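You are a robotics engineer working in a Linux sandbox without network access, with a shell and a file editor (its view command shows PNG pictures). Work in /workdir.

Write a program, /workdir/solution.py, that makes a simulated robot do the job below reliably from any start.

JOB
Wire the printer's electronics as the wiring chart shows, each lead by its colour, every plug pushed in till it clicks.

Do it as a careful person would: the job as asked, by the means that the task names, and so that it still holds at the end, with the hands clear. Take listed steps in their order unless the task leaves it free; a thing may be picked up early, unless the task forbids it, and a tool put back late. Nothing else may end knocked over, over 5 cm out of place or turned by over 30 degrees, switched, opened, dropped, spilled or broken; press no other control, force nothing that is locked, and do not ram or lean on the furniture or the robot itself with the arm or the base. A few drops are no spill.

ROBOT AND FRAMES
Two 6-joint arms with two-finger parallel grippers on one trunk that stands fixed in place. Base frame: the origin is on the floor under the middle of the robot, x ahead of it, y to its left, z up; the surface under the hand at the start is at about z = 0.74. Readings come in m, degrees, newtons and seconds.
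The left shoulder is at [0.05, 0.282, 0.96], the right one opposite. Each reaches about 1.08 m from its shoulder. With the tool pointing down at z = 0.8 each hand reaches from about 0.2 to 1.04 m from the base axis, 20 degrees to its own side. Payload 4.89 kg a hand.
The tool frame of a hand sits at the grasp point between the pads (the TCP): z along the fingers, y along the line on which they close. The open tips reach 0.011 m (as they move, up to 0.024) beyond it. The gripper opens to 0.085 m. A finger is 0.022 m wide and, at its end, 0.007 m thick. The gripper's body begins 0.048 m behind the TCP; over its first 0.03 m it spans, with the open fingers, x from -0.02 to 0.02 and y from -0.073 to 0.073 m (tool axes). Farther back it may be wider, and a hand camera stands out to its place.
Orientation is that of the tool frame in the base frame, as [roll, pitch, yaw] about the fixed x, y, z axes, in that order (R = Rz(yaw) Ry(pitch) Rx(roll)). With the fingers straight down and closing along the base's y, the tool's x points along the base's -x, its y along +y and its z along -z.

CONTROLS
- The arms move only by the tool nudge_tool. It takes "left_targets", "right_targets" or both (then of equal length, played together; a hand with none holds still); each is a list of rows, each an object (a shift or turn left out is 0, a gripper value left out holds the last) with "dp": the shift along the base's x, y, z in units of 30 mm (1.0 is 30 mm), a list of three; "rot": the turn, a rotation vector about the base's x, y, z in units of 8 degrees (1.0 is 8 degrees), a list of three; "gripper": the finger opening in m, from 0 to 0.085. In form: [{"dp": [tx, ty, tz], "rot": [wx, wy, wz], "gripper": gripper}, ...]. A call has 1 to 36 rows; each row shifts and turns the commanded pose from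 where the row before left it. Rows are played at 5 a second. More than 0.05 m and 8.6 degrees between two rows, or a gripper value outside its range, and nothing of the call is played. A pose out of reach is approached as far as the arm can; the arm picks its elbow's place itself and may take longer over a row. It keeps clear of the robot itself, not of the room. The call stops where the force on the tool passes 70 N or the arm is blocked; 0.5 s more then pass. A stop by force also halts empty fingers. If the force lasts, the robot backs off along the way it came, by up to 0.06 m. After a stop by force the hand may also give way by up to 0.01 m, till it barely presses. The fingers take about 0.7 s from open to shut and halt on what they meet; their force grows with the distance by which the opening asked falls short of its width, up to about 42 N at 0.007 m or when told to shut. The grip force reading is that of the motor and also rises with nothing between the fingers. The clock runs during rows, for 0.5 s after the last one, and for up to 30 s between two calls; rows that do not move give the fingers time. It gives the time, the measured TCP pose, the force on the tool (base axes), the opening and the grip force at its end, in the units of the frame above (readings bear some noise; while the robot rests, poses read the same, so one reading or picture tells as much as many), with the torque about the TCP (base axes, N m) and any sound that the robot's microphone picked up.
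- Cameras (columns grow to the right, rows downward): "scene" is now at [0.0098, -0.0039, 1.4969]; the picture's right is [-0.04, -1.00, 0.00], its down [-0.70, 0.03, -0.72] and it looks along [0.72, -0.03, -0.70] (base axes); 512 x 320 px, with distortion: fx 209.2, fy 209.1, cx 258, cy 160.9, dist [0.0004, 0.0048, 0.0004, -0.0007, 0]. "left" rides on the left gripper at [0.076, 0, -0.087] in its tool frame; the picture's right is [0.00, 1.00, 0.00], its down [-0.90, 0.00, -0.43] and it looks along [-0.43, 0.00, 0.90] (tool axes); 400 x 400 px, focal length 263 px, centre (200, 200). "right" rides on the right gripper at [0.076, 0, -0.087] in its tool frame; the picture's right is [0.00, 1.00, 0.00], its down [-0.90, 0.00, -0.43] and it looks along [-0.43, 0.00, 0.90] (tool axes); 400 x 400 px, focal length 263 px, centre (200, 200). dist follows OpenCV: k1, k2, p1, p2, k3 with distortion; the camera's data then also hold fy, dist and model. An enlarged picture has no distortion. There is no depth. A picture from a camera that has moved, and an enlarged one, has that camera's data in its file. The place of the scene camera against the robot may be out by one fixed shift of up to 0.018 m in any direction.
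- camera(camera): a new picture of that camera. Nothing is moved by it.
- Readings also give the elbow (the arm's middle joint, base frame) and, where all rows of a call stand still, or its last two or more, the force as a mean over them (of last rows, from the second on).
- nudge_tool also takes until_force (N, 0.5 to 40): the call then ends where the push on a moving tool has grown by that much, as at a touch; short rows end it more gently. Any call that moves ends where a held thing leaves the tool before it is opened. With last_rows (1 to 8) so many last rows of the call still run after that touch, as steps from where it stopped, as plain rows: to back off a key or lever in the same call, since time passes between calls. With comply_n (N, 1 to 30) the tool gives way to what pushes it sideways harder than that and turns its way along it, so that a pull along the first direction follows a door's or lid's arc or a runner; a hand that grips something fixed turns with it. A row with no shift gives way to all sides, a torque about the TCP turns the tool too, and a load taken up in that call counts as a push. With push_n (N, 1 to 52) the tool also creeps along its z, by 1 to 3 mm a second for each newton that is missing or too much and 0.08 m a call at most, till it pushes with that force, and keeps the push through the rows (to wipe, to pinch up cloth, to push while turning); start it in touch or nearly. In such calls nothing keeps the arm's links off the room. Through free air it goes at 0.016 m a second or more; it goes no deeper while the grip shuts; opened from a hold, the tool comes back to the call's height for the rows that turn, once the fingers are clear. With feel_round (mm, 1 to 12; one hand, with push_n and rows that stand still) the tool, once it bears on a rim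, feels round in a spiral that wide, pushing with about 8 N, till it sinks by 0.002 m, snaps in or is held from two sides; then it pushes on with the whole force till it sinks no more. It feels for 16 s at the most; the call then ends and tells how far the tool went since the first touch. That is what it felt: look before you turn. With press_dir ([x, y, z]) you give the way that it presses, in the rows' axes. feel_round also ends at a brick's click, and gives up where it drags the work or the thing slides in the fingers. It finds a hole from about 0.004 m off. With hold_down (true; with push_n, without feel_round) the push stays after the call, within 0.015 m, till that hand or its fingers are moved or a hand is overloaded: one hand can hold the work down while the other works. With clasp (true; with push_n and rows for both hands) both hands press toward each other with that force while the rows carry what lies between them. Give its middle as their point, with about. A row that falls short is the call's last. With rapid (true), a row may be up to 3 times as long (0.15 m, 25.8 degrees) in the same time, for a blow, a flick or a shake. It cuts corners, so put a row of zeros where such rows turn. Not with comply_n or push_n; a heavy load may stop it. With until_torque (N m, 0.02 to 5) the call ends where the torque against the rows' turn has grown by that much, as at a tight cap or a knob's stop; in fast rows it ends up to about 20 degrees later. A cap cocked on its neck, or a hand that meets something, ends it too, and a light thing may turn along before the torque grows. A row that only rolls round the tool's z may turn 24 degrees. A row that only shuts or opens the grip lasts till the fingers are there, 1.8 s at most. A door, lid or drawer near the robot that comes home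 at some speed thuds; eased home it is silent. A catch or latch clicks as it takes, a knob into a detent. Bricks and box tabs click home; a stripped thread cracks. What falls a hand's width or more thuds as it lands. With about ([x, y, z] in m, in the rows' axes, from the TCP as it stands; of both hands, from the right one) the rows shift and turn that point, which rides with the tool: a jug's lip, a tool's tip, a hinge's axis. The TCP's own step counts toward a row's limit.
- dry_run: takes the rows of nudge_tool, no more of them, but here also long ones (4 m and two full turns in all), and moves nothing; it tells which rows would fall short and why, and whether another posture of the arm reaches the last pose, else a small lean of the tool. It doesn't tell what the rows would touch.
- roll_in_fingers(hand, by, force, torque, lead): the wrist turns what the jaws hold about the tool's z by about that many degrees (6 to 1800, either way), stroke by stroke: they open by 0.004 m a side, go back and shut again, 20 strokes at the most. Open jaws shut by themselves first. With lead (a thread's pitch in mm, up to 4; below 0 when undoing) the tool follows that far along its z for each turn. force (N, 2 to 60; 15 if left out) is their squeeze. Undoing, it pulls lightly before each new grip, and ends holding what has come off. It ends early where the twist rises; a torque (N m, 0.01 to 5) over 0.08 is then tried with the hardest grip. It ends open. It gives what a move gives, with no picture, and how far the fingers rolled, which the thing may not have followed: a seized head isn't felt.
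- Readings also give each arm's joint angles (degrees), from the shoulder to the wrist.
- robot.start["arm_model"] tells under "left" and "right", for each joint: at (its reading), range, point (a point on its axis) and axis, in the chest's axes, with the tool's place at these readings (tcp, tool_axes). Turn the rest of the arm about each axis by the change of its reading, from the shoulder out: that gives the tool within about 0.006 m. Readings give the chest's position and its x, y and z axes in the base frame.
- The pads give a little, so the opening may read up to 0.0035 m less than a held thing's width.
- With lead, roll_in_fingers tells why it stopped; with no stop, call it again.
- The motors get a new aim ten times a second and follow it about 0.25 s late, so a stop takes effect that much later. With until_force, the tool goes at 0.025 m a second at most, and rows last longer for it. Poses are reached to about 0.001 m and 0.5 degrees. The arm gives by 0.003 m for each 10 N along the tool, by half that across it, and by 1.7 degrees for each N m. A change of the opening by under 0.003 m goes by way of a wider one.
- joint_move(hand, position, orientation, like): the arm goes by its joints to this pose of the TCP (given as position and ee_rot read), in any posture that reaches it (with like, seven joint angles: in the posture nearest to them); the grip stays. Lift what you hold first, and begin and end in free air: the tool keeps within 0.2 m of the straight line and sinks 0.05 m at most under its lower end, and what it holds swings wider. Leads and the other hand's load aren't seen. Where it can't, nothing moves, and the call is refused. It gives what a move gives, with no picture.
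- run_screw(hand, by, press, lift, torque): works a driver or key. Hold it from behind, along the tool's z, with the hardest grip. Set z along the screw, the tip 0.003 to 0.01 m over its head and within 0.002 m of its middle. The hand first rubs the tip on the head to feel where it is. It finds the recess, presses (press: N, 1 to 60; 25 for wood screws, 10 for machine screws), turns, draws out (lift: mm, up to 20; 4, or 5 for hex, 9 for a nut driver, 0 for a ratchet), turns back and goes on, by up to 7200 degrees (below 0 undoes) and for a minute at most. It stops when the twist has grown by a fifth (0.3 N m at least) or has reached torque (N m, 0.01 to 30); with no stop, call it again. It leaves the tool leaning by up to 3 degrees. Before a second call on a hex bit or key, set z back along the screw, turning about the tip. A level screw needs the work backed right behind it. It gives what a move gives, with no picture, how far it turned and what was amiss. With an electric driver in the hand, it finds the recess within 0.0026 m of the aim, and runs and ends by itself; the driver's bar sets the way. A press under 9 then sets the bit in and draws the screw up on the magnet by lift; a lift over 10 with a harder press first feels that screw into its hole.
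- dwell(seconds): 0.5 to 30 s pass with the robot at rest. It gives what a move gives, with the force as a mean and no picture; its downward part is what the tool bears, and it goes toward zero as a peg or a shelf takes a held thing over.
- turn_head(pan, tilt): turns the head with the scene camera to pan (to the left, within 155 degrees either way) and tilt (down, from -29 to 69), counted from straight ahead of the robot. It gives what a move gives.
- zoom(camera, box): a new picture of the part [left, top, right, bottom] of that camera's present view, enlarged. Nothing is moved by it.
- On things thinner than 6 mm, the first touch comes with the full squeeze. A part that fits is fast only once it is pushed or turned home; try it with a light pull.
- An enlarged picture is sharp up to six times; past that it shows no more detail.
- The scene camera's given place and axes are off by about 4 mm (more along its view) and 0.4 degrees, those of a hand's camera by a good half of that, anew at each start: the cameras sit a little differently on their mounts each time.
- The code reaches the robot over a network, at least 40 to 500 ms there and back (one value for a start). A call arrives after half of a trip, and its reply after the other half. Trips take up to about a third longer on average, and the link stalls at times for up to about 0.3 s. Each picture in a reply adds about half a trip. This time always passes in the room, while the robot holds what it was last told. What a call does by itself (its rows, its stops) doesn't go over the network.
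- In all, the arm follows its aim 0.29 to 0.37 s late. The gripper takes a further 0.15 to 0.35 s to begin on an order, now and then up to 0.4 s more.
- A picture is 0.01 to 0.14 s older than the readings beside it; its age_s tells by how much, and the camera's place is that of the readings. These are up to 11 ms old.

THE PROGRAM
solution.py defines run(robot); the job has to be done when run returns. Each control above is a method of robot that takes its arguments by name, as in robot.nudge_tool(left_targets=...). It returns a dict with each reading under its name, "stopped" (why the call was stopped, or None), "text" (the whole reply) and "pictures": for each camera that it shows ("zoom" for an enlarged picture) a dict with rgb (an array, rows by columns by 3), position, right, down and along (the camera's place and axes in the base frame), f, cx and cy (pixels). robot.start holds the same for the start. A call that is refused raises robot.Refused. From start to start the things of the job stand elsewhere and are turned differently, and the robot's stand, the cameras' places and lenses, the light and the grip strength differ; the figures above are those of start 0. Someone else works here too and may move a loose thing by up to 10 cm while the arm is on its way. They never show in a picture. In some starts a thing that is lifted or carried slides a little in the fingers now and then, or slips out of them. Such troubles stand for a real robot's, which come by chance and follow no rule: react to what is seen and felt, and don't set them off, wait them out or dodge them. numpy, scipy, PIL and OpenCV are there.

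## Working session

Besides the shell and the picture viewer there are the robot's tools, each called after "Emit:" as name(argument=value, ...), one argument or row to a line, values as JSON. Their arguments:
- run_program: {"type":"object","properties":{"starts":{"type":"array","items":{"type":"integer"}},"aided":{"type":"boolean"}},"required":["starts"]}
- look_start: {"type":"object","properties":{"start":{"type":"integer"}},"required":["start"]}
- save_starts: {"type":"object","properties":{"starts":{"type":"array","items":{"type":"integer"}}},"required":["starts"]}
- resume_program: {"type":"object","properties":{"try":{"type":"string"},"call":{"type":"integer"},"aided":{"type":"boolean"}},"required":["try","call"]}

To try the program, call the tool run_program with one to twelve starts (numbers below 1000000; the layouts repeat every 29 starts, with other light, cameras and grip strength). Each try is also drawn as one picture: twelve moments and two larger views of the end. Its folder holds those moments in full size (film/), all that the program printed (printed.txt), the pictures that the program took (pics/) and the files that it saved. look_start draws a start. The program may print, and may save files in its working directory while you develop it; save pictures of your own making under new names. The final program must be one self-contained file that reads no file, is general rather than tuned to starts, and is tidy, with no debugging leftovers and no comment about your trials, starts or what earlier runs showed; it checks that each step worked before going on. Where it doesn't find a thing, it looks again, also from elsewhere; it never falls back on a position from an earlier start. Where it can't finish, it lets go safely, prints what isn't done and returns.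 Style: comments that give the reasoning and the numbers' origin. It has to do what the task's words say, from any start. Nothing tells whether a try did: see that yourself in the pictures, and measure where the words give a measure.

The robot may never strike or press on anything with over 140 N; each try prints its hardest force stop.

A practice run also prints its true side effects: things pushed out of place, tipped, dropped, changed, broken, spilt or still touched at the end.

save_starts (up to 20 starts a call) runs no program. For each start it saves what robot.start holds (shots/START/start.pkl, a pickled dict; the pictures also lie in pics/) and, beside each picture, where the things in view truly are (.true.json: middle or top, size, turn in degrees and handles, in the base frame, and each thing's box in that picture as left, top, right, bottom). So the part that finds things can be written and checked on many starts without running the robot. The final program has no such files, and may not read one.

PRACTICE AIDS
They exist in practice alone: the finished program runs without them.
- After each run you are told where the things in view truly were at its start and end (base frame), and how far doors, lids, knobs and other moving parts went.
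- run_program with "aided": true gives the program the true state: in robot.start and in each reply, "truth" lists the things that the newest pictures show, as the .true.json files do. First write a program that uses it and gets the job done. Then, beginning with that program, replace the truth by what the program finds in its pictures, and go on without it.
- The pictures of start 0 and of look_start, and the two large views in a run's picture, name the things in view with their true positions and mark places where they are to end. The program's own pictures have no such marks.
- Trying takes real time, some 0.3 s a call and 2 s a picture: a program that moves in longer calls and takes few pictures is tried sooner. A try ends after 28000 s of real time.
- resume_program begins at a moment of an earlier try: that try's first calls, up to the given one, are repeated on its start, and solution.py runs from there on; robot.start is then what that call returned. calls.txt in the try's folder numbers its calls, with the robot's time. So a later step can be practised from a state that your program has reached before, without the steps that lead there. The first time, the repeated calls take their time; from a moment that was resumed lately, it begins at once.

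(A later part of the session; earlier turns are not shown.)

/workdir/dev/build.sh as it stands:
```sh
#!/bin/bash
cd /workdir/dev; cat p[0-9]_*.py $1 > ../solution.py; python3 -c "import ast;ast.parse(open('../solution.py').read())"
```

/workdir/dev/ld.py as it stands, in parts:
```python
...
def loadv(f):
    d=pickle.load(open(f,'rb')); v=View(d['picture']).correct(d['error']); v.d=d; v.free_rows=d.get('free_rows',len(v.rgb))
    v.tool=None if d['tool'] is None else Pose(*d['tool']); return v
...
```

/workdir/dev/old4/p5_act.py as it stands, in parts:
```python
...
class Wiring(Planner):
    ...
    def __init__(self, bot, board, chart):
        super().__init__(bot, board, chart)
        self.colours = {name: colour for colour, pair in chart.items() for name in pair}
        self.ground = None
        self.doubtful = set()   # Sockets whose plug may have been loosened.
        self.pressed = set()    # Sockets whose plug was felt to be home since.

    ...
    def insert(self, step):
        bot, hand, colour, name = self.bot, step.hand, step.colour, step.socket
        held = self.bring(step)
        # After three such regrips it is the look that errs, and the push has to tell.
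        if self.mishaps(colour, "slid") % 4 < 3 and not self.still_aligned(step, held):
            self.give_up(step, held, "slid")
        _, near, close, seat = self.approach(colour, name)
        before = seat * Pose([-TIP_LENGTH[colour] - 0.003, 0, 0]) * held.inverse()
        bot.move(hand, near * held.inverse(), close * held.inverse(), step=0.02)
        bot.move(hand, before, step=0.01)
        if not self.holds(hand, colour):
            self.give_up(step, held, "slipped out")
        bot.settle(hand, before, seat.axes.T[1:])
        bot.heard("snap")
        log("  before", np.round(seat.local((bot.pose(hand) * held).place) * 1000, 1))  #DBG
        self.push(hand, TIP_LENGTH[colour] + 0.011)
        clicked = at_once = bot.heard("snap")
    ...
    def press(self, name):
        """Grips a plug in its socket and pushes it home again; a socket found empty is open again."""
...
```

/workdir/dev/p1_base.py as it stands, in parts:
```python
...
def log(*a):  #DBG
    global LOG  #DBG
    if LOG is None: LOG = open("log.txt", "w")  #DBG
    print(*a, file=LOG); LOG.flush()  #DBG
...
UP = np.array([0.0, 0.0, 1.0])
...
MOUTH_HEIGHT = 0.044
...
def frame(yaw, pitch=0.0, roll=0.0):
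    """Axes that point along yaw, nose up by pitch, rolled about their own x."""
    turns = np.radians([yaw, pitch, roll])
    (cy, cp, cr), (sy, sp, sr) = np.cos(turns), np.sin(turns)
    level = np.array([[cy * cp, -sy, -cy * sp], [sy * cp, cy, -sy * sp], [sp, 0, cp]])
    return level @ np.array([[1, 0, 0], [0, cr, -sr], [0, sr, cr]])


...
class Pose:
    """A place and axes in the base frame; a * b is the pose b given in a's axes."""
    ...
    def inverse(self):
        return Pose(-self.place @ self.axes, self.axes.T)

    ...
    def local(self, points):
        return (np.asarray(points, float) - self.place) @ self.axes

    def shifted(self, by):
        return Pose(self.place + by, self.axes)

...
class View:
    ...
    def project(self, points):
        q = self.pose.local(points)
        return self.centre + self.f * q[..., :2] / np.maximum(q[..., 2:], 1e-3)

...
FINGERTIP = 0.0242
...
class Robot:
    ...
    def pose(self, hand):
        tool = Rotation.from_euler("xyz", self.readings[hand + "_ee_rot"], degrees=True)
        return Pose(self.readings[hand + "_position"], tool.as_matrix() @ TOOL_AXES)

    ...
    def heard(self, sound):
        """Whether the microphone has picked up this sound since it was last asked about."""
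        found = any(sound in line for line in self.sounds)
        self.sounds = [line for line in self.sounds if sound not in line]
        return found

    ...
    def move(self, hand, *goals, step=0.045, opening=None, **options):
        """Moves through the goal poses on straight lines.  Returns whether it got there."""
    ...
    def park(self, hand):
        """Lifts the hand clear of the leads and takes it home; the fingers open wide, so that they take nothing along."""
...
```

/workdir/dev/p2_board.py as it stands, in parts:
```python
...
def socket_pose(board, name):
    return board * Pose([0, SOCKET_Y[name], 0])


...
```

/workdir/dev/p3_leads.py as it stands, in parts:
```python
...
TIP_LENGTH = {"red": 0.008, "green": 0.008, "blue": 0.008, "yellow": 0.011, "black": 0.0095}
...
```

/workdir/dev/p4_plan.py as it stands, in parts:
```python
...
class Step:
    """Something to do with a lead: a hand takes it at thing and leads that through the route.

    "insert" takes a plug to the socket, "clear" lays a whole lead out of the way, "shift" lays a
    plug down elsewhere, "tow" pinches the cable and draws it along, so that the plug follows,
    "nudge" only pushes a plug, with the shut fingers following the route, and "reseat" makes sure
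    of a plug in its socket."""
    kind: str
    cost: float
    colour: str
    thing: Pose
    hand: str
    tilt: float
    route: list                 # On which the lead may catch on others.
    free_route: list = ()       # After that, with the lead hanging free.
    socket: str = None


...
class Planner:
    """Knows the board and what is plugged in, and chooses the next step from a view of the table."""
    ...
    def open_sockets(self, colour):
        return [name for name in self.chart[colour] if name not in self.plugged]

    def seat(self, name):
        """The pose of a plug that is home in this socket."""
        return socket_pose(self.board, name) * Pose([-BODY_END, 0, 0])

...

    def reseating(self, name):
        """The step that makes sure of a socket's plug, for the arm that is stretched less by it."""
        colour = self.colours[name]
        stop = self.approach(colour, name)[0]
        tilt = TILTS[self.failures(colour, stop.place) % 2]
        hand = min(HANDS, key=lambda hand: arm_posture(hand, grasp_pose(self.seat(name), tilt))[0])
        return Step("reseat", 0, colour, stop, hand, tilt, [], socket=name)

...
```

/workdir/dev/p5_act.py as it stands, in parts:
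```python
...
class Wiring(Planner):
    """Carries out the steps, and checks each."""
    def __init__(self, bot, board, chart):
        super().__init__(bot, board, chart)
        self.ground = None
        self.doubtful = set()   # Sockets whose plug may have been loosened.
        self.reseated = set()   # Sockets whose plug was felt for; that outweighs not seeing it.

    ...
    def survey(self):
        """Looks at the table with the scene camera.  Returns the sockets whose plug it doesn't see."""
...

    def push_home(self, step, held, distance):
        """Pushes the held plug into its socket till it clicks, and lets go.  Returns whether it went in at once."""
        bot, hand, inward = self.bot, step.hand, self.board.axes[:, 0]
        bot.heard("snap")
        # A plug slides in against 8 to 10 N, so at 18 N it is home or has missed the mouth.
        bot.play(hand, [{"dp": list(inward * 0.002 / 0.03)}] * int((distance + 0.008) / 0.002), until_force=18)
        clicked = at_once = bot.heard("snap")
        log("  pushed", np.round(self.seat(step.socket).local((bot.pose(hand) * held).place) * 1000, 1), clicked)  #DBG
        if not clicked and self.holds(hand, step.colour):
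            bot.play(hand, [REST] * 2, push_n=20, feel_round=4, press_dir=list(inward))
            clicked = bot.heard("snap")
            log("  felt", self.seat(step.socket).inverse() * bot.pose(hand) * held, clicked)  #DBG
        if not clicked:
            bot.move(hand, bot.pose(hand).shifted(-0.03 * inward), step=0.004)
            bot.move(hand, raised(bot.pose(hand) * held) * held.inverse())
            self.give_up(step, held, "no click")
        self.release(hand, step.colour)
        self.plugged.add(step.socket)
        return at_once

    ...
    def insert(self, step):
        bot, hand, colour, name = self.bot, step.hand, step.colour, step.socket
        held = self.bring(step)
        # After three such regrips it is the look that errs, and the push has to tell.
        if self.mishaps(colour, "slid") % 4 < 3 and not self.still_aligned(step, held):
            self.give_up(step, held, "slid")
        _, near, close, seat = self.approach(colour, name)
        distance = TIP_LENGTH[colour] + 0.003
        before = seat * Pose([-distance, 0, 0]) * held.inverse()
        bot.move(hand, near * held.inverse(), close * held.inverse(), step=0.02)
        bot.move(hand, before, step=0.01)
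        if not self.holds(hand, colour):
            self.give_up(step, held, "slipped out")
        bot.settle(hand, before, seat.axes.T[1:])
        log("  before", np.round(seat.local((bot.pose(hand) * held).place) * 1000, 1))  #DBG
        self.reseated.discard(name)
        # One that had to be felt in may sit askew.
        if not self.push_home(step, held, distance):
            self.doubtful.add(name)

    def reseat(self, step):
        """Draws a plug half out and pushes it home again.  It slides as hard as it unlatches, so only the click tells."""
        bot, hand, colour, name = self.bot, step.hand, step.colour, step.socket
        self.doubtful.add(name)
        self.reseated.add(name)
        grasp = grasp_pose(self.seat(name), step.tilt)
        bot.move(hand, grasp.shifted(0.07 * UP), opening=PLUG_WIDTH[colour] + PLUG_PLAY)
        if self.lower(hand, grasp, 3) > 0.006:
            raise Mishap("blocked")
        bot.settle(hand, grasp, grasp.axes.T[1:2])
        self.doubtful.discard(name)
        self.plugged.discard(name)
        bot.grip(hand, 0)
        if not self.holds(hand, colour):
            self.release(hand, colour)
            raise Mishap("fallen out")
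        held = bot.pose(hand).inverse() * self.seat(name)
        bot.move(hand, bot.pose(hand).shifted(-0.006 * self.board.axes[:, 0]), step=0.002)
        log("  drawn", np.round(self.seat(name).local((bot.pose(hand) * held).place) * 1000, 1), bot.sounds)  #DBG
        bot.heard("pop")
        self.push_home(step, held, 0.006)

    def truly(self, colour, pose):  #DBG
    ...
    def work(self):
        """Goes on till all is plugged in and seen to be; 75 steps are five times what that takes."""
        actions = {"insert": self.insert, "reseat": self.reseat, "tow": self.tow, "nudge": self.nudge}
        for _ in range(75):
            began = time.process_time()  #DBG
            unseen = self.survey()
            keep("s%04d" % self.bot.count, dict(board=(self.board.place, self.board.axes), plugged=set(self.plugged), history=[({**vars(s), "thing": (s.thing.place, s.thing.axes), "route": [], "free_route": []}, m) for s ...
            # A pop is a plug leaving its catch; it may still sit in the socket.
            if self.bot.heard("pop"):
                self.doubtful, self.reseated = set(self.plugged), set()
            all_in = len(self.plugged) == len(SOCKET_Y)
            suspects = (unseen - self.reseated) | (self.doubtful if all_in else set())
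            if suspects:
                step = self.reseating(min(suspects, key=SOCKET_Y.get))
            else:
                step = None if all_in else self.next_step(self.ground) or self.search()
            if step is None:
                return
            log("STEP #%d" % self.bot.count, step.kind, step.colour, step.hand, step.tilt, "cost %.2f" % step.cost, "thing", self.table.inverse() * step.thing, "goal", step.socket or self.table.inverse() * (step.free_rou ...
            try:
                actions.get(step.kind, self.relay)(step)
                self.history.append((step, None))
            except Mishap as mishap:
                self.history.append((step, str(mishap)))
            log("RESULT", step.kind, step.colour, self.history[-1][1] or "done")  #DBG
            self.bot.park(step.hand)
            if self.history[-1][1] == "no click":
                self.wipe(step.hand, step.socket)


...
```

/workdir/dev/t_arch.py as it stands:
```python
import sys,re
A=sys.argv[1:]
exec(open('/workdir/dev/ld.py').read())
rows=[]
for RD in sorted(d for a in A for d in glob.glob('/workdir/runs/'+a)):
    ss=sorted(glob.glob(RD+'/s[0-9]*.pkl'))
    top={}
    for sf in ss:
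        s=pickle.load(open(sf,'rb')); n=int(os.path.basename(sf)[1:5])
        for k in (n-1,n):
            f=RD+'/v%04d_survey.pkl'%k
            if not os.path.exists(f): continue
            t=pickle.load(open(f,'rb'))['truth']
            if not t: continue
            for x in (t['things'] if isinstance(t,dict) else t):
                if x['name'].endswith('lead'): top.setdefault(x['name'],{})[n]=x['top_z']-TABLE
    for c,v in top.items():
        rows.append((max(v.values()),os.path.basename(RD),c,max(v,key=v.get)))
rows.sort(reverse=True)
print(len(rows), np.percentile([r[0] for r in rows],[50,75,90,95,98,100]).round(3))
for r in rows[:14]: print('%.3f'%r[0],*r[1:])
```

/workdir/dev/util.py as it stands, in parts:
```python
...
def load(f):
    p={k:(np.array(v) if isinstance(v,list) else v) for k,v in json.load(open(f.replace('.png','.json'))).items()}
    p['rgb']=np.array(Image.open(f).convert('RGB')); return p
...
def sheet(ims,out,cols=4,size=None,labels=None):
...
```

View /tmp/a.png

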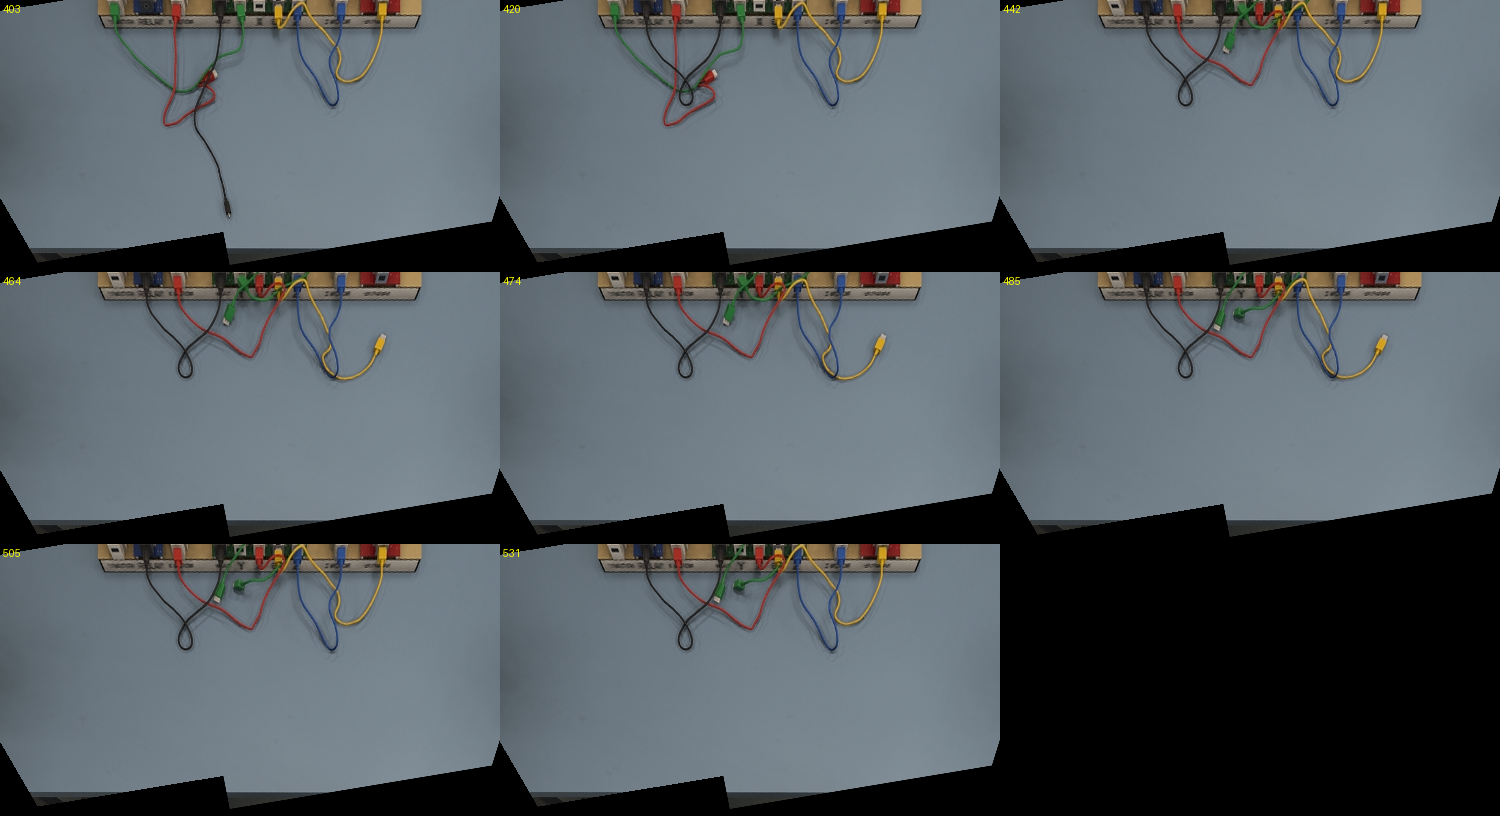

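```bash
cd /workdir/dev; python3 - <<'E'
def sub(f,a,b,n=1):
    s=open(f).read(); assert s.count(a)==n,(f,a,s.count(a)); open(f,'w').write(s.replace(a,b))
f='p5_act.py'
sub(f,'''    def push_home(self, step, held, distance):
        """Pushes the held plug into its socket till it clicks, and lets go.  Returns whether it went in at once."""
''','''    def push_home(self, step, held, latched=False):
        """Pushes the held plug into its socket till it clicks, and lets go.  Returns whether it went in at once.

        A plug that is latched already doesn't click again."""
''')
sub(f,'''* int((distance + 0.008) / 0.002), until_force=18)
        clicked = at_once = bot.heard("snap")
''','''* int((TIP_LENGTH[step.colour] + 0.011) / 0.002), until_force=18)
        clicked = at_once = bot.heard("snap") or latched
''')
sub(f,'''        distance = TIP_LENGTH[colour] + 0.003
        before = seat * Pose([-distance, 0, 0]) * held.inverse()
''','''        before = seat * Pose([-TIP_LENGTH[colour] - 0.003, 0, 0]) * held.inverse()
''')
sub(f,'''        if not self.push_home(step, held, distance):''','''        if not self.push_home(step, held):''')
sub(f,'''    def reseat(self, step):
        """Draws a plug half out and pushes it home again.  It slides as hard as it unlatches, so only the click tells."""
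''','''    def press(self, step):
        """Grips a plug in its socket and pushes it home again; a socket found empty is open again."""
''')
sub(f,'''        held = bot.pose(hand).inverse() * self.seat(name)
        bot.move(hand, bot.pose(hand).shifted(-0.006 * self.board.axes[:, 0]), step=0.002)
        log("  drawn", np.round(self.seat(name).local((bot.pose(hand) * held).place) * 1000, 1), bot.sounds)  #DBG
        bot.heard("pop")
        self.push_home(step, held, 0.006)
''','''        # The grip itself may unlatch a plug that sits askew.
        self.push_home(step, bot.pose(hand).inverse() * self.seat(name), latched=not bot.heard("pop"))
''')
s=open(f).read().replace('self.reseated','self.pressed').replace('"reseat": self.reseat','"press": self.press').replace('self.reseating','self.pressing').replace("self.pressed = set()   #","self.pressed = set()    #")
open(f,'w').write(s)
f='p4_plan.py'
sub(f,'def reseating','def pressing'); sub(f,'"reseat"','"press"',2)
E
grep -n "reseat" p*.py
cat > sab6.py <<'E'
_insert = Wiring.insert
_done = set()
def _sab_insert(self, step):
    bot, name = self.bot, step.socket
    if name == "EXT" and name not in _done:
        _done.add(name)
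        hand = "right"
        at = lambda n, x, y, z: socket_pose(self.board, n) * Pose([x, y, z - MOUTH_HEIGHT], frame(0, 10)) * Pose(FINGERTIP * UP)
        bot.move(hand, at("Z", -0.12, -0.045, 0.12), opening=0)
        bot.move(hand, at("Z", -0.12, -0.045, 0.012), step=0.01, until_force=3)
        bot.move(hand, at("EXT", -0.075, 0.0, 0.016), at("EXT", -0.04, 0.004, 0.028), at("EXT", -0.016, 0.004, 0.034), step=0.005, until_force=4)
        log("SAB swept")
        bot.move(hand, bot.pose(hand).shifted([-0.012, 0, 0]), bot.pose(hand).shifted([-0.012, 0, 0.06]), step=0.01)
        bot.park(hand)
        self.survey()
    _insert(self, step)
Wiring.insert = _sab_insert
_agenda = Planner.agenda
Planner.agenda = lambda self, ground: [(c, False) for c in ("blue", "yellow") if self.open_sockets(c)][:1]
Wiring.search = lambda self: None
_next = Planner.next_step
def _n(self, ground):
    if len(self.history) > 11: return None
    step = _next(self, ground)
    if step is None and "pressed" not in _done and self.plugged:
        step = self.pressing(sorted(self.plugged - _done)[0]) if self.plugged - _done else None
        if step: _done.add(step.socket)
    return step
Planner.next_step = _n
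E
./build.sh sab6.py
```

```text
(no output)
```

Emit:
run_program(
  starts=[93,87],
  aided=true,
)

```text
start 93: the program ran to its end; ended at 333 s after 140 calls; force stops 0; side effects: none; picture: runs/028_start93/film.png
truly, at the start (base frame, m): red lead middle [0.752, -0.08, 0.743]; red plug middle [0.723, 0.026, 0.746], turned 16.0 degrees; red plug middle [0.761, 0.037, 0.746], turned 16.0 degrees; green lead middle [0.593, 0.143, 0.744]; green plug middle [0.565, 0.035, 0.746], turned 176.0 degrees; green plug middle [0.604, 0.026, 0.746], turned 176.0 degrees; blue lead middle [0.703, 0.236, 0.743]; blue plug middle [0.723, 0.123, 0.746], turned -160.0 degrees; blue plug middle [0.761, 0.137, 0.746], turned -160.0 degrees; yellow lead middle [0.544, 0.187, 0.744]; yellow plug middle [0.476, 0.091, 0.746], turned 154.0 degrees; yellow plug middle [0.513, 0.077, 0.746], turned 156.0 degrees; black lead middle [0.463, -0.191, 0.743]; black plug middle [0.483, -0.077, 0.746], turned -20.0 degrees; black plug middle [0.521, -0.091, 0.746], turned -20.0 degrees
truly, at the end (base frame, m): red lead middle [0.752, -0.08, 0.743]; red plug middle [0.723, 0.026, 0.746], turned 16.0 degrees; red plug middle [0.761, 0.037, 0.746], turned 16.0 degrees; green lead middle [0.499, 0.079, 0.744]; green plug middle [0.589, 0.015, 0.746], turned 48.0 degrees; green plug middle [0.604, 0.045, 0.747], turned 81.0 degrees; blue lead middle [0.695, -0.045, 0.774]; blue plug middle [0.762, -0.05, 0.784], turned -90.0 degrees; blue plug middle [0.762, -0.14, 0.784], turned -90.0 degrees; yellow lead middle [0.665, -0.115, 0.761]; yellow plug middle [0.763, -0.225, 0.784], turned -90.0 degrees; yellow plug middle [0.764, -0.01, 0.784], turned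 -90.0 degrees; black lead middle [0.461, -0.193, 0.743]; black plug middle [0.464, -0.076, 0.746], turned -11.0 degrees; black plug middle [0.521, -0.091, 0.746], turned -20.0 degrees
Not done: red lead to X, red lead to X MOTOR, green lead to Y, green lead to Y MOTOR, black lead to HEAT, black lead to RELAY.

start 87: the program ran to its end; ended at 370 s after 144 calls; force stops 0; side effects: none; picture: runs/028_start87/film.png
truly, at the start (base frame, m): red lead middle [0.708, -0.095, 0.743]; red plug middle [0.76, 0.007, 0.746], turned -37.0 degrees; red plug middle [0.792, -0.016, 0.746], turned -37.0 degrees; green lead middle [0.658, 0.145, 0.743]; green plug middle [0.657, 0.03, 0.746], turned -171.0 degrees; green plug middle [0.696, 0.037, 0.746], turned -171.0 degrees; blue lead middle [0.796, 0.171, 0.743]; blue plug middle [0.809, 0.057, 0.746], turned -164.0 degrees; blue plug middle [0.847, 0.068, 0.746], turned -164.0 degrees; yellow lead middle [0.766, 0.307, 0.743]; yellow plug middle [0.697, 0.214, 0.746], turned 153.0 degrees; yellow plug middle [0.732, 0.196, 0.746], turned 154.0 degrees; black lead middle [0.685, -0.206, 0.744]; black plug middle [0.61, -0.117, 0.746], turned 30.0 degrees; black plug middle [0.645, -0.099, 0.746], turned 28.0 degrees
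truly, at the end (base frame, m): red lead middle [0.717, -0.094, 0.743]; red plug middle [0.782, 0.003, 0.746], turned -41.0 degrees; red plug middle [0.792, -0.016, 0.746], turned -35.0 degrees; green lead middle [0.658, 0.145, 0.743]; green plug middle [0.657, 0.03, 0.746], turned -171.0 degrees; green plug middle [0.696, 0.037, 0.746], turned -171.0 degrees; blue lead middle [0.789, 0.006, 0.762]; blue plug middle [0.862, -0.09, 0.784], turned -90.0 degrees; blue plug middle [0.862, 0.0, 0.784], turned -90.0 degrees; yellow lead middle [0.765, -0.066, 0.762]; yellow plug middle [0.863, -0.175, 0.784], turned -90.0 degrees; yellow plug middle [0.864, 0.04, 0.784], turned -90.0 degrees; black lead middle [0.685, -0.206, 0.744]; black plug middle [0.61, -0.117, 0.746], turned 30.0 degrees; black plug middle [0.645, -0.098, 0.746], turned 29.0 degrees
Not done: red lead to X, red lead to X MOTOR, green lead to Y, green lead to Y MOTOR, black lead to HEAT, black lead to RELAY.
```

```bash
cd /workdir/dev; ./show.sh ../runs/028_start9* ../runs/028_start8* | cut -c1-200; cat > t_mouth.py <<'E'
import sys
RDS=[os.path.abspath(a) for a in sys.argv[1:]] if 'os' in dir() else [__import__('os').path.abspath(a) for a in sys.argv[1:]]
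exec(open('/workdir/dev/ld.py').read())
ims=[];labels=[]
for RD in RDS:
    s=pickle.load(open(sorted(glob.glob(RD+'/s0*.pkl'))[0],'rb')); board=Pose(*s['board'])
    for f in sorted(glob.glob(RD+'/v*_survey.pkl'))[::2][2:8]:
        v=loadv(f); n=int(os.path.basename(f)[1:5])
        uv=v.project(socket_pose(board,'EXT').at([-0.03,0,-0.01])).astype(int)
        c=v.rgb[max(0,uv[1]-50):uv[1]+100,max(0,uv[0]-60):uv[0]+110]
        ims.append(cv2.resize(c,None,fx=1.6,fy=1.6,interpolation=cv2.INTER_CUBIC)); labels.append(n)
sheet(ims,'/tmp/a.png',cols=6,labels=labels)
E
python3 t_mouth.py ../runs/028_start93 ../runs/028_start87
```

```text
== ../runs/028_start93
#26 insert blue r10 Z
#46 insert blue r20 Z MOTOR
#63 insert yellow r0 EXT | SAB swept
#91 insert yellow r20 EXTRUDER
#108 press yellow r20 EXTRUDER
#118 press blue r20 Z
#130 press blue r20 Z MOTOR
 steps 7 t 331.9
== ../runs/028_start87
#26 insert blue l20 Z MOTOR
#47 insert blue r20 Z
#64 insert yellow l20 EXT | SAB swept
#96 insert yellow r20 EXTRUDER
#113 press yellow r20 EXTRUDER
#124 press blue l20 Z
#134 press blue r20 Z MOTOR
 steps 7 t 368.5
```

View /tmp/a.png

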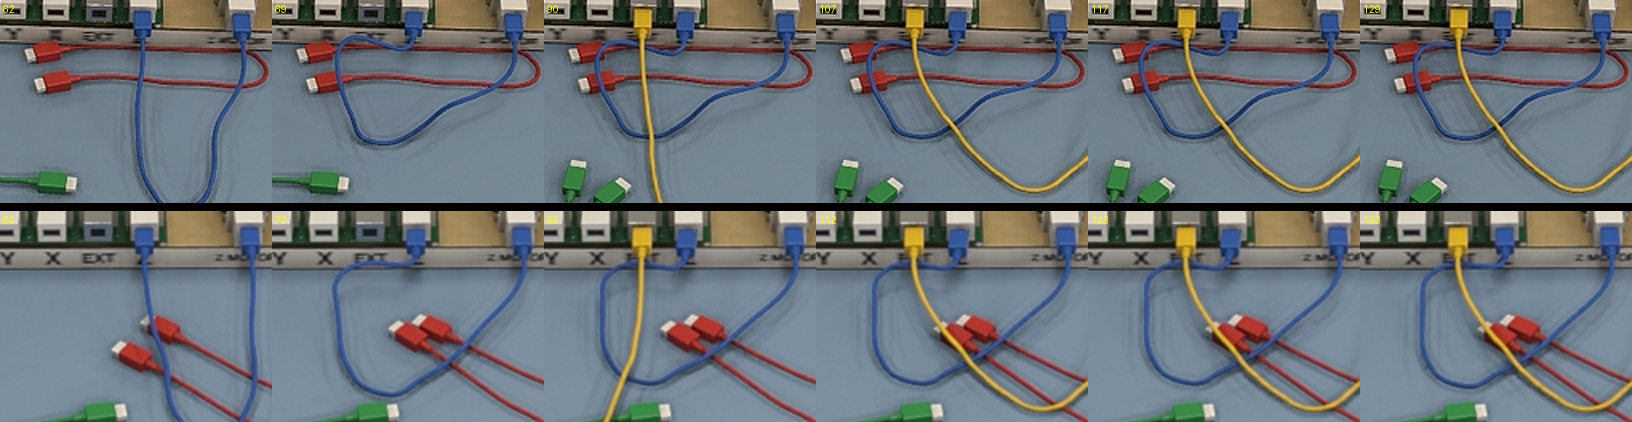

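```bash
cd /workdir/dev; ./build.sh; mkdir -p old5; cp p*.py old5/
```

```text
(no output)
```

Emit:
run_program(
  starts=[97,98,99,100,101,102,103,104,105,106],
  aided=true,
)

```text
start 97: the program ran to its end; ended at 775 s after 278 calls; force stops 0; side effects: none; picture: runs/029_start97/film.png
truly, at the start (base frame, m): red lead middle [0.8, -0.061, 0.743]; red plug middle [0.771, 0.047, 0.746], turned 12.0 degrees; red plug middle [0.81, 0.055, 0.746], turned 12.0 degrees; green lead middle [0.696, 0.231, 0.743]; green plug middle [0.691, 0.117, 0.746], turned -172.0 degrees; green plug middle [0.731, 0.122, 0.746], turned -172.0 degrees; blue lead middle [0.8, 0.345, 0.743]; blue plug middle [0.762, 0.244, 0.746], turned 156.0 degrees; blue plug middle [0.798, 0.228, 0.746], turned 156.0 degrees; yellow lead middle [0.558, 0.322, 0.743]; yellow plug middle [0.512, 0.215, 0.746], turned 167.0 degrees; yellow plug middle [0.551, 0.206, 0.746], turned 167.0 degrees; black lead middle [0.814, -0.279, 0.743]; black plug middle [0.726, -0.203, 0.746], turned 39.0 degrees; black plug middle [0.757, -0.178, 0.746], turned 39.0 degrees
truly, at the end (base frame, m): red lead middle [0.724, 0.215, 0.761]; red plug middle [0.812, 0.13, 0.784], turned -90.0 degrees; red plug middle [0.812, 0.3, 0.784], turned -90.0 degrees; green lead middle [0.733, 0.301, 0.766]; green plug middle [0.812, 0.43, 0.784], turned -90.0 degrees; green plug middle [0.812, 0.17, 0.784], turned -91.0 degrees; blue lead middle [0.706, -0.007, 0.759]; blue plug middle [0.812, -0.04, 0.784], turned -90.0 degrees; blue plug middle [0.812, 0.05, 0.784], turned -90.0 degrees; yellow lead middle [0.72, -0.017, 0.768]; yellow plug middle [0.814, 0.09, 0.784], turned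 -90.0 degrees; yellow plug middle [0.813, -0.125, 0.784], turned -90.0 degrees; black lead middle [0.707, 0.291, 0.762]; black plug middle [0.813, 0.365, 0.784], turned -90.0 degrees; black plug middle [0.813, 0.21, 0.784], turned -90.0 degrees
All ten plugs have clicked in.

start 98: the program ran to its end; ended at 790 s after 316 calls; force stops 0; side effects: none; picture: runs/029_start98/film.png
truly, at the start (base frame, m): red lead middle [0.731, -0.141, 0.743]; red plug middle [0.67, -0.047, 0.746], turned 30.0 degrees; red plug middle [0.704, -0.028, 0.746], turned 30.0 degrees; green lead middle [0.55, 0.161, 0.743]; green plug middle [0.574, 0.049, 0.746], turned -158.0 degrees; green plug middle [0.611, 0.064, 0.746], turned -158.0 degrees; blue lead middle [0.748, 0.184, 0.743]; blue plug middle [0.704, 0.087, 0.746], turned 150.0 degrees; blue plug middle [0.738, 0.067, 0.746], turned 150.0 degrees; yellow lead middle [0.646, 0.393, 0.743]; yellow plug middle [0.599, 0.287, 0.746], turned 166.0 degrees; yellow plug middle [0.638, 0.277, 0.746], turned 166.0 degrees; black lead middle [0.493, -0.191, 0.743]; black plug middle [0.469, -0.078, 0.746], turned 2.0 degrees; black plug middle [0.509, -0.077, 0.746], turned 2.0 degrees
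truly, at the end (base frame, m): red lead middle [0.664, 0.13, 0.768]; red plug middle [0.762, 0.03, 0.784], turned -90.0 degrees; red plug middle [0.762, 0.2, 0.784], turned -90.0 degrees; green lead middle [0.674, 0.197, 0.766]; green plug middle [0.762, 0.07, 0.784], turned -90.0 degrees; green plug middle [0.762, 0.33, 0.784], turned -90.0 degrees; blue lead middle [0.66, -0.123, 0.762]; blue plug middle [0.762, -0.14, 0.784], turned -90.0 degrees; blue plug middle [0.762, -0.05, 0.784], turned -90.0 degrees; yellow lead middle [0.671, -0.116, 0.767]; yellow plug middle [0.763, -0.01, 0.784], turned -90.0 degrees; yellow plug middle [0.763, -0.225, 0.784], turned -90.0 degrees; black lead middle [0.656, 0.184, 0.763]; black plug middle [0.763, 0.265, 0.783], turned -90.0 degrees; black plug middle [0.763, 0.11, 0.784], turned -90.0 degrees
All ten plugs have clicked in.

start 99: the program ran to its end; ended at 751 s after 296 calls; force stops 0; side effects: none; picture: runs/029_start99/film.png
truly, at the start (base frame, m): red lead middle [0.76, -0.066, 0.743]; red plug middle [0.775, 0.048, 0.746], turned -18.0 degrees; red plug middle [0.813, 0.036, 0.746], turned -18.0 degrees; green lead middle [0.656, 0.217, 0.743]; green plug middle [0.67, 0.104, 0.746], turned -163.0 degrees; green plug middle [0.708, 0.115, 0.746], turned -163.0 degrees; blue lead middle [0.853, 0.221, 0.743]; blue plug middle [0.82, 0.118, 0.746], turned 159.0 degrees; blue plug middle [0.858, 0.103, 0.746], turned 159.0 degrees; yellow lead middle [0.769, 0.485, 0.743]; yellow plug middle [0.758, 0.37, 0.746], turned -176.0 degrees; yellow plug middle [0.798, 0.373, 0.746], turned -176.0 degrees; black lead middle [0.659, -0.28, 0.743]; black plug middle [0.704, -0.174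, 0.746], turned -34.0 degrees; black plug middle [0.738, -0.196, 0.746], turned -34.0 degrees
truly, at the end (base frame, m): red lead middle [0.774, 0.165, 0.761]; red plug middle [0.862, 0.08, 0.784], turned -90.0 degrees; red plug middle [0.862, 0.25, 0.784], turned -90.0 degrees; green lead middle [0.774, 0.248, 0.762]; green plug middle [0.862, 0.12, 0.784], turned -90.0 degrees; green plug middle [0.862, 0.38, 0.784], turned -90.0 degrees; blue lead middle [0.758, -0.059, 0.765]; blue plug middle [0.862, 0.0, 0.784], turned -90.0 degrees; blue plug middle [0.862, -0.09, 0.784], turned -90.0 degrees; yellow lead middle [0.772, -0.065, 0.766]; yellow plug middle [0.864, 0.04, 0.784], turned -90.0 degrees; yellow plug middle [0.863, -0.175, 0.784], turned -90.0 degrees; black lead middle [0.758, 0.236, 0.768]; black plug middle [0.863, 0.16, 0.784], turned -90.0 degrees; black plug middle [0.863, 0.315, 0.784], turned -90.0 degrees
All ten plugs have clicked in.

start 100: the program ran to its end; ended at 761 s after 277 calls; force stops 0; side effects: none; picture: runs/029_start100/film.png
truly, at the start (base frame, m): red lead middle [0.777, -0.133, 0.743]; red plug middle [0.774, -0.018, 0.746], turned -8.0 degrees; red plug middle [0.813, -0.024, 0.746], turned -8.0 degrees; green lead middle [0.617, 0.014, 0.743]; green plug middle [0.584, -0.096, 0.746], turned 173.0 degrees; green plug middle [0.624, -0.101, 0.746], turned 173.0 degrees; blue lead middle [0.789, 0.252, 0.743]; blue plug middle [0.745, 0.147, 0.746], turned 167.0 degrees; blue plug middle [0.784, 0.137, 0.746], turned 167.0 degrees; yellow lead middle [0.576, 0.251, 0.743]; yellow plug middle [0.616, 0.142, 0.746], turned -150.0 degrees; yellow plug middle [0.651, 0.162, 0.746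], turned -150.0 degrees; black lead middle [0.649, -0.308, 0.743]; black plug middle [0.614, -0.199, 0.746], turned 8.0 degrees; black plug middle [0.654, -0.193, 0.746], turned 8.0 degrees
truly, at the end (base frame, m): red lead middle [0.714, 0.074, 0.761]; red plug middle [0.812, -0.02, 0.784], turned -90.0 degrees; red plug middle [0.812, 0.15, 0.784], turned -90.0 degrees; green lead middle [0.733, 0.15, 0.766]; green plug middle [0.812, 0.28, 0.784], turned -90.0 degrees; green plug middle [0.812, 0.02, 0.784], turned -90.0 degrees; blue lead middle [0.706, -0.134, 0.765]; blue plug middle [0.812, -0.1, 0.784], turned -90.0 degrees; blue plug middle [0.812, -0.19, 0.784], turned -90.0 degrees; yellow lead middle [0.715, -0.168, 0.764]; yellow plug middle [0.813, -0.275, 0.784], turned -90.0 degrees; yellow plug middle [0.814, -0.06, 0.784], turned -90.0 degrees; black lead middle [0.719, 0.136, 0.764]; black plug middle [0.813, 0.06, 0.784], turned -90.0 degrees; black plug middle [0.813, 0.215, 0.784], turned -90.0 degrees
All ten plugs have clicked in.

start 101: the program ran to its end; ended at 743 s after 301 calls; force stops 0; side effects: none; picture: runs/029_start101/film.png
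truly, at the start (base frame, m): red lead middle [0.725, -0.032, 0.743]; red plug middle [0.718, 0.083, 0.746], turned -7.0 degrees; red plug middle [0.758, 0.078, 0.746], turned -7.0 degrees; green lead middle [0.618, 0.212, 0.743]; green plug middle [0.592, 0.102, 0.746], turned 174.0 degrees; green plug middle [0.632, 0.095, 0.746], turned 178.0 degrees; blue lead middle [0.682, 0.308, 0.743]; blue plug middle [0.741, 0.211, 0.746], turned -142.0 degrees; blue plug middle [0.756, 0.224, 0.746], turned -145.0 degrees; yellow lead middle [0.654, 0.457, 0.743]; yellow plug middle [0.693, 0.348, 0.746], turned -151.0 degrees; yellow plug middle [0.727, 0.367, 0.746], turned -151.0 degrees; black lead middle [0.595, -0.157, 0.743]; black plug middle [0.589, -0.042, 0.746], turned -7.0 degrees; black plug middle [0.629, -0.047, 0.746], turned -7.0 degrees
truly, at the end (base frame, m): red lead middle [0.71, 0.164, 0.758]; red plug middle [0.812, 0.25, 0.784], turned -90.0 degrees; red plug middle [0.812, 0.08, 0.784], turned -90.0 degrees; green lead middle [0.731, 0.251, 0.767]; green plug middle [0.812, 0.38, 0.784], turned -90.0 degrees; green plug middle [0.812, 0.12, 0.783], turned -91.0 degrees; blue lead middle [0.705, -0.034, 0.766]; blue plug middle [0.812, 0.0, 0.784], turned -90.0 degrees; blue plug middle [0.812, -0.09, 0.784], turned -90.0 degrees; yellow lead middle [0.726, -0.068, 0.761]; yellow plug middle [0.813, 0.04, 0.784], turned -90.0 degrees; yellow plug middle [0.813, -0.175, 0.784], turned -90.0 degrees; black lead middle [0.707, 0.243, 0.762]; black plug middle [0.813, 0.315, 0.784], turned -90.0 degrees; black plug middle [0.813, 0.16, 0.784], turned -90.0 degrees
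All ten plugs have clicked in.

start 102: the program ran to its end; ended at 736 s after 291 calls; force stops 0; side effects: none; picture: runs/029_start102/film.png
truly, at the start (base frame, m): red lead middle [0.647, -0.263, 0.743]; red plug middle [0.674, -0.151, 0.746], turned -24.0 degrees; red plug middle [0.71, -0.168, 0.746], turned -24.0 degrees; green lead middle [0.601, 0.058, 0.743]; green plug middle [0.591, -0.041, 0.746], turned 175.0 degrees; green plug middle [0.631, -0.045, 0.746], turned 175.0 degrees; blue lead middle [0.731, 0.19, 0.743]; blue plug middle [0.721, 0.076, 0.746], turned -175.0 degrees; blue plug middle [0.761, 0.08, 0.746], turned -175.0 degrees; yellow lead middle [0.604, 0.261, 0.743]; yellow plug middle [0.563, 0.152, 0.746], turned 170.0 degrees; yellow plug middle [0.603, 0.145, 0.746], turned 170.0 degrees; black lead middle [0.531, -0.276, 0.743]; black plug middle [0.587, -0.175, 0.746], turned -39.0 degrees; black plug middle [0.618, -0.2, 0.746], turned -39.0 degrees
truly, at the end (base frame, m): red lead middle [0.663, 0.015, 0.773]; red plug middle [0.762, -0.07, 0.784], turned -90.0 degrees; red plug middle [0.762, 0.1, 0.784], turned -90.0 degrees; green lead middle [0.672, 0.098, 0.777]; green plug middle [0.762, -0.03, 0.784], turned -90.0 degrees; green plug middle [0.762, 0.23, 0.784], turned -90.0 degrees; blue lead middle [0.654, -0.205, 0.764]; blue plug middle [0.762, -0.24, 0.785], turned -90.0 degrees; blue plug middle [0.762, -0.15, 0.784], turned -90.0 degrees; yellow lead middle [0.678, -0.216, 0.766]; yellow plug middle [0.763, -0.11, 0.784], turned -90.0 degrees; yellow plug middle [0.763, -0.325, 0.784], turned -90.0 degrees; black lead middle [0.678, 0.074, 0.762]; black plug middle [0.763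, 0.165, 0.784], turned -90.0 degrees; black plug middle [0.763, 0.01, 0.784], turned -90.0 degrees
All ten plugs have clicked in.

start 103: the program ran to its end; ended at 794 s after 309 calls; force stops 0; side effects: none; picture: runs/029_start103/film.png
truly, at the start (base frame, m): red lead middle [0.646, -0.062, 0.743]; red plug middle [0.631, 0.052, 0.746], turned -3.0 degrees; red plug middle [0.671, 0.05, 0.746], turned -3.0 degrees; green lead middle [0.564, 0.12, 0.743]; green plug middle [0.53, 0.008, 0.746], turned -177.0 degrees; green plug middle [0.57, 0.01, 0.746], turned -177.0 degrees; blue lead middle [0.7, 0.308, 0.743]; blue plug middle [0.656, 0.203, 0.746], turned 168.0 degrees; blue plug middle [0.695, 0.194, 0.746], turned 168.0 degrees; yellow lead middle [0.556, 0.237, 0.743]; yellow plug middle [0.479, 0.15, 0.746], turned 149.0 degrees; yellow plug middle [0.513, 0.129, 0.746], turned 149.0 degrees; black lead middle [0.475, -0.218, 0.743]; black plug middle [0.514, -0.11, 0.746], turned -30.0 degrees; black plug middle [0.549, -0.13, 0.746], turned -30.0 degrees
truly, at the end (base frame, m): red lead middle [0.675, 0.165, 0.762]; red plug middle [0.762, 0.08, 0.784], turned -90.0 degrees; red plug middle [0.762, 0.25, 0.784], turned -90.0 degrees; green lead middle [0.687, 0.255, 0.762]; green plug middle [0.762, 0.38, 0.784], turned -90.0 degrees; green plug middle [0.762, 0.12, 0.784], turned -90.0 degrees; blue lead middle [0.655, -0.053, 0.764]; blue plug middle [0.762, 0.0, 0.784], turned -90.0 degrees; blue plug middle [0.762, -0.09, 0.784], turned -90.0 degrees; yellow lead middle [0.666, -0.067, 0.771]; yellow plug middle [0.764, 0.04, 0.784], turned -90.0 degrees; yellow plug middle [0.763, -0.175, 0.784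], turned -90.0 degrees; black lead middle [0.657, 0.24, 0.762]; black plug middle [0.763, 0.315, 0.784], turned -90.0 degrees; black plug middle [0.763, 0.16, 0.784], turned -90.0 degrees
All ten plugs have clicked in.

start 104: the program ran to its end; ended at 788 s after 321 calls; force stops 0; side effects: none; picture: runs/029_start104/film.png
truly, at the start (base frame, m): red lead middle [0.755, -0.036, 0.743]; red plug middle [0.723, 0.063, 0.746], turned 28.0 degrees; red plug middle [0.758, 0.082, 0.746], turned 28.0 degrees; green lead middle [0.626, 0.085, 0.743]; green plug middle [0.551, -0.001, 0.746], turned 149.0 degrees; green plug middle [0.585, -0.022, 0.746], turned 149.0 degrees; blue lead middle [0.724, 0.28, 0.743]; blue plug middle [0.689, 0.173, 0.746], turned 174.0 degrees; blue plug middle [0.725, 0.165, 0.746], turned 170.0 degrees; yellow lead middle [0.631, 0.434, 0.743]; yellow plug middle [0.589, 0.326, 0.746], turned 169.0 degrees; yellow plug middle [0.628, 0.318, 0.746], turned 169.0 degrees; black lead middle [0.645, -0.332, 0.743]; black plug middle [0.681, -0.222, 0.746], turned -28.0 degrees; black plug middle [0.716, -0.241, 0.746], turned -28.0 degrees
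truly, at the end (base frame, m): red lead middle [0.664, 0.161, 0.759]; red plug middle [0.762, 0.08, 0.784], turned 90.0 degrees; red plug middle [0.762, 0.25, 0.784], turned -90.0 degrees; green lead middle [0.684, 0.251, 0.761]; green plug middle [0.762, 0.38, 0.784], turned -90.0 degrees; green plug middle [0.762, 0.12, 0.784], turned -90.0 degrees; blue lead middle [0.659, -0.031, 0.765]; blue plug middle [0.762, 0.0, 0.784], turned -90.0 degrees; blue plug middle [0.762, -0.09, 0.784], turned -90.0 degrees; yellow lead middle [0.666, -0.07, 0.767]; yellow plug middle [0.764, 0.04, 0.784], turned -90.0 degrees; yellow plug middle [0.763, -0.175, 0.783], turned -90.0 degrees; black lead middle [0.658, 0.234, 0.768]; black plug middle [0.763, 0.16, 0.784], turned -90.0 degrees; black plug middle [0.763, 0.315, 0.784], turned -90.0 degrees
All ten plugs have clicked in.

start 105: the program ran to its end; ended at 763 s after 285 calls; force stops 0; side effects: none; picture: runs/029_start105/film.png
truly, at the start (base frame, m): red lead middle [0.779, -0.209, 0.743]; red plug middle [0.752, -0.097, 0.746], turned 3.0 degrees; red plug middle [0.792, -0.095, 0.746], turned 3.0 degrees; green lead middle [0.779, 0.121, 0.743]; green plug middle [0.782, 0.006, 0.746], turned -169.0 degrees; green plug middle [0.821, 0.014, 0.746], turned -169.0 degrees; blue lead middle [0.828, 0.251, 0.743]; blue plug middle [0.822, 0.17, 0.746], turned 144.0 degrees; blue plug middle [0.855, 0.146, 0.746], turned 144.0 degrees; yellow lead middle [0.827, 0.452, 0.743]; yellow plug middle [0.788, 0.343, 0.746], turned 170.0 degrees; yellow plug middle [0.827, 0.336, 0.746], turned 170.0 degrees; black lead middle [0.663, -0.195, 0.743]; black plug middle [0.625, -0.086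, 0.746], turned 9.0 degrees; black plug middle [0.665, -0.08, 0.746], turned 9.0 degrees
truly, at the end (base frame, m): red lead middle [0.794, 0.12, 0.762]; red plug middle [0.862, 0.199, 0.784], turned -90.0 degrees; red plug middle [0.862, 0.03, 0.784], turned -90.0 degrees; green lead middle [0.774, 0.199, 0.762]; green plug middle [0.862, 0.07, 0.784], turned -90.0 degrees; green plug middle [0.862, 0.33, 0.784], turned -90.0 degrees; blue lead middle [0.773, -0.14, 0.762]; blue plug middle [0.862, -0.14, 0.784], turned -90.0 degrees; blue plug middle [0.862, -0.05, 0.784], turned -90.0 degrees; yellow lead middle [0.77, -0.116, 0.764]; yellow plug middle [0.863, -0.01, 0.784], turned -90.0 degrees; yellow plug middle [0.863, -0.225, 0.784], turned -90.0 degrees; black lead middle [0.757, 0.183, 0.761]; black plug middle [0.863, 0.265, 0.784], turned -90.0 degrees; black plug middle [0.863, 0.11, 0.784], turned -90.0 degrees
All ten plugs have clicked in.

start 106: the program ran to its end; ended at 729 s after 284 calls; force stops 0; side effects: none; picture: runs/029_start106/film.png
truly, at the start (base frame, m): red lead middle [0.738, -0.028, 0.743]; red plug middle [0.773, 0.082, 0.746], turned -33.0 degrees; red plug middle [0.807, 0.06, 0.746], turned -33.0 degrees; green lead middle [0.738, 0.119, 0.743]; green plug middle [0.683, 0.018, 0.746], turned 161.0 degrees; green plug middle [0.721, 0.005, 0.746], turned 161.0 degrees; blue lead middle [0.825, 0.282, 0.743]; blue plug middle [0.79, 0.173, 0.746], turned 172.0 degrees; blue plug middle [0.829, 0.168, 0.746], turned 172.0 degrees; yellow lead middle [0.738, 0.377, 0.743]; yellow plug middle [0.664, 0.288, 0.746], turned 150.0 degrees; yellow plug middle [0.698, 0.268, 0.746], turned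 150.0 degrees; black lead middle [0.697, -0.178, 0.743]; black plug middle [0.624, -0.089, 0.746], turned 29.0 degrees; black plug middle [0.659, -0.07, 0.746], turned 29.0 degrees
truly, at the end (base frame, m): red lead middle [0.759, 0.159, 0.761]; red plug middle [0.862, 0.25, 0.784], turned -90.0 degrees; red plug middle [0.862, 0.08, 0.784], turned -90.0 degrees; green lead middle [0.803, 0.254, 0.768]; green plug middle [0.862, 0.12, 0.784], turned -90.0 degrees; green plug middle [0.862, 0.38, 0.784], turned -90.0 degrees; blue lead middle [0.756, -0.034, 0.765]; blue plug middle [0.862, 0.0, 0.784], turned -90.0 degrees; blue plug middle [0.862, -0.09, 0.784], turned -90.0 degrees; yellow lead middle [0.765, -0.066, 0.764]; yellow plug middle [0.863, -0.175, 0.784], turned -90.0 degrees; yellow plug middle [0.864, 0.04, 0.784], turned -90.0 degrees; black lead middle [0.757, 0.24, 0.761]; black plug middle [0.863, 0.315, 0.784], turned -90.0 degrees; black plug middle [0.863, 0.16, 0.784], turned -91.0 degrees
All ten plugs have clicked in.
```

```bash
cd /workdir/dev; ./show.sh -q ../runs/029_* | cut -c1-170; python3 t_final.py '029*'; python3 t_arch.py '029*' | head -5
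```

```text
== ../runs/029_start100
#159 insert blue r20 Z (p-4 r0)
#239 insert yellow r20 EXTRUDER (p-5 r-2)
 steps 13 t 759.8
== ../runs/029_start101
#26 clear blue l20  -> blocked
#185 insert green r20 Y held(1. -0.4 -0.7 t97)
#261 insert black l20 RELAY (p-4 r0)
 steps 15 t 742.7
== ../runs/029_start102
#84 insert red r20 X MOTOR (p-5 r88) w12.2 roll-50.0 -> on its side
#254 insert blue r20 Z MOTOR err(0.8 0.1 1. p4) held(0.9 0. 0.4 t86)
 steps 14 t 735.8
== ../runs/029_start103
#64 insert blue l20 Z MOTOR held(0.1 0.4 -0.6 t94)
#144 insert red l20 X err(0.2 1.1 0.2 p0) held(0.2 -0.2 -0.8 t101) e-1.2/0.49 held(0. 0.2 -1.1 t101) e-1.4/0.29 -> slid
#187 insert red l20 X MOTOR (p-4 r87) w12.2 roll60.0 -> on its side
 steps 15 t 793.3
== ../runs/029_start104
#98 insert red l20 X (p5 r-1)
#117 insert yellow l20 EXT held(-0.2 -0.5 -1.2 t94) e-1.6/0.02 held(-0.8 -0.6 -1. t94) e-1.6/0.04 -> slid
#177 insert yellow l20 EXTRUDER held(0.8 0.6 -1. t95)
#215 insert green l20 Y MOTOR held(0.5 0.1 0.1 t94)
#257 insert black r20 HEAT held(1.6 -0.6 -3.6 t95) e-2.6/0.38 held(1.2 0. -3.1 t95) e-2.8/0.25 <thud#272> -> slid
 steps 15 t 788.1
== ../runs/029_start105
#124 insert green l20 Y (p-4 r-2)
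#186 insert black l20 RELAY held(0.6 -0.3 -1.5 t90) e2.2/0.45 e2.4/0.52
#248 insert yellow r20 EXT (p-5 r-1)
 steps 13 t 762.3
== ../runs/029_start106
#133 insert green l20 Y held(0.7 -0.4 0.1 t94)
#171 insert blue l20 Z (p-5 r-1)
 steps 14 t 728.8
== ../runs/029_start97
#45 insert green l20 Y held(1.3 -0.2 -0.2 t94)
 steps 14 t 773.4
== ../runs/029_start98
#103 insert red l20 X (p-5 r-1)
#125 insert red l20 X MOTOR (p0 r87) w11.8 roll60.0 -> on its side
#139 insert red l20 X MOTOR (p0 r88) w12.4 roll60.0 -> on its side
 steps 15 t 789.7
== ../runs/029_start99
 steps 14 t 750.4
100
[[   0.4   -0.4   -1.3 -179.9   -3. ]
 [   0.6   -0.1   -0.9   -1.    -1. ]
 [   0.8   -0.1   -0.3   -0.1    0. ]
 [   1.2    0.    -0.1    0.     0. ]
 [   1.6    0.6    0.3    0.1    1. ]
 [   1.8    0.6    0.3    0.1    2. ]
 [   2.2    0.6    1.3    0.1    3. ]]
('029_start104', 'red', 'X') [   1.     0.4    0.1 -179.9    0. ] [0.5, -0.0, -0.6, True]
50 [0.044 0.045 0.049 0.051 0.054 0.061]
0.061 029_start102 red lead 254
0.054 029_start100 red lead 142
0.052 029_start98 red lead 214
0.050 029_start106 green lead 171
```

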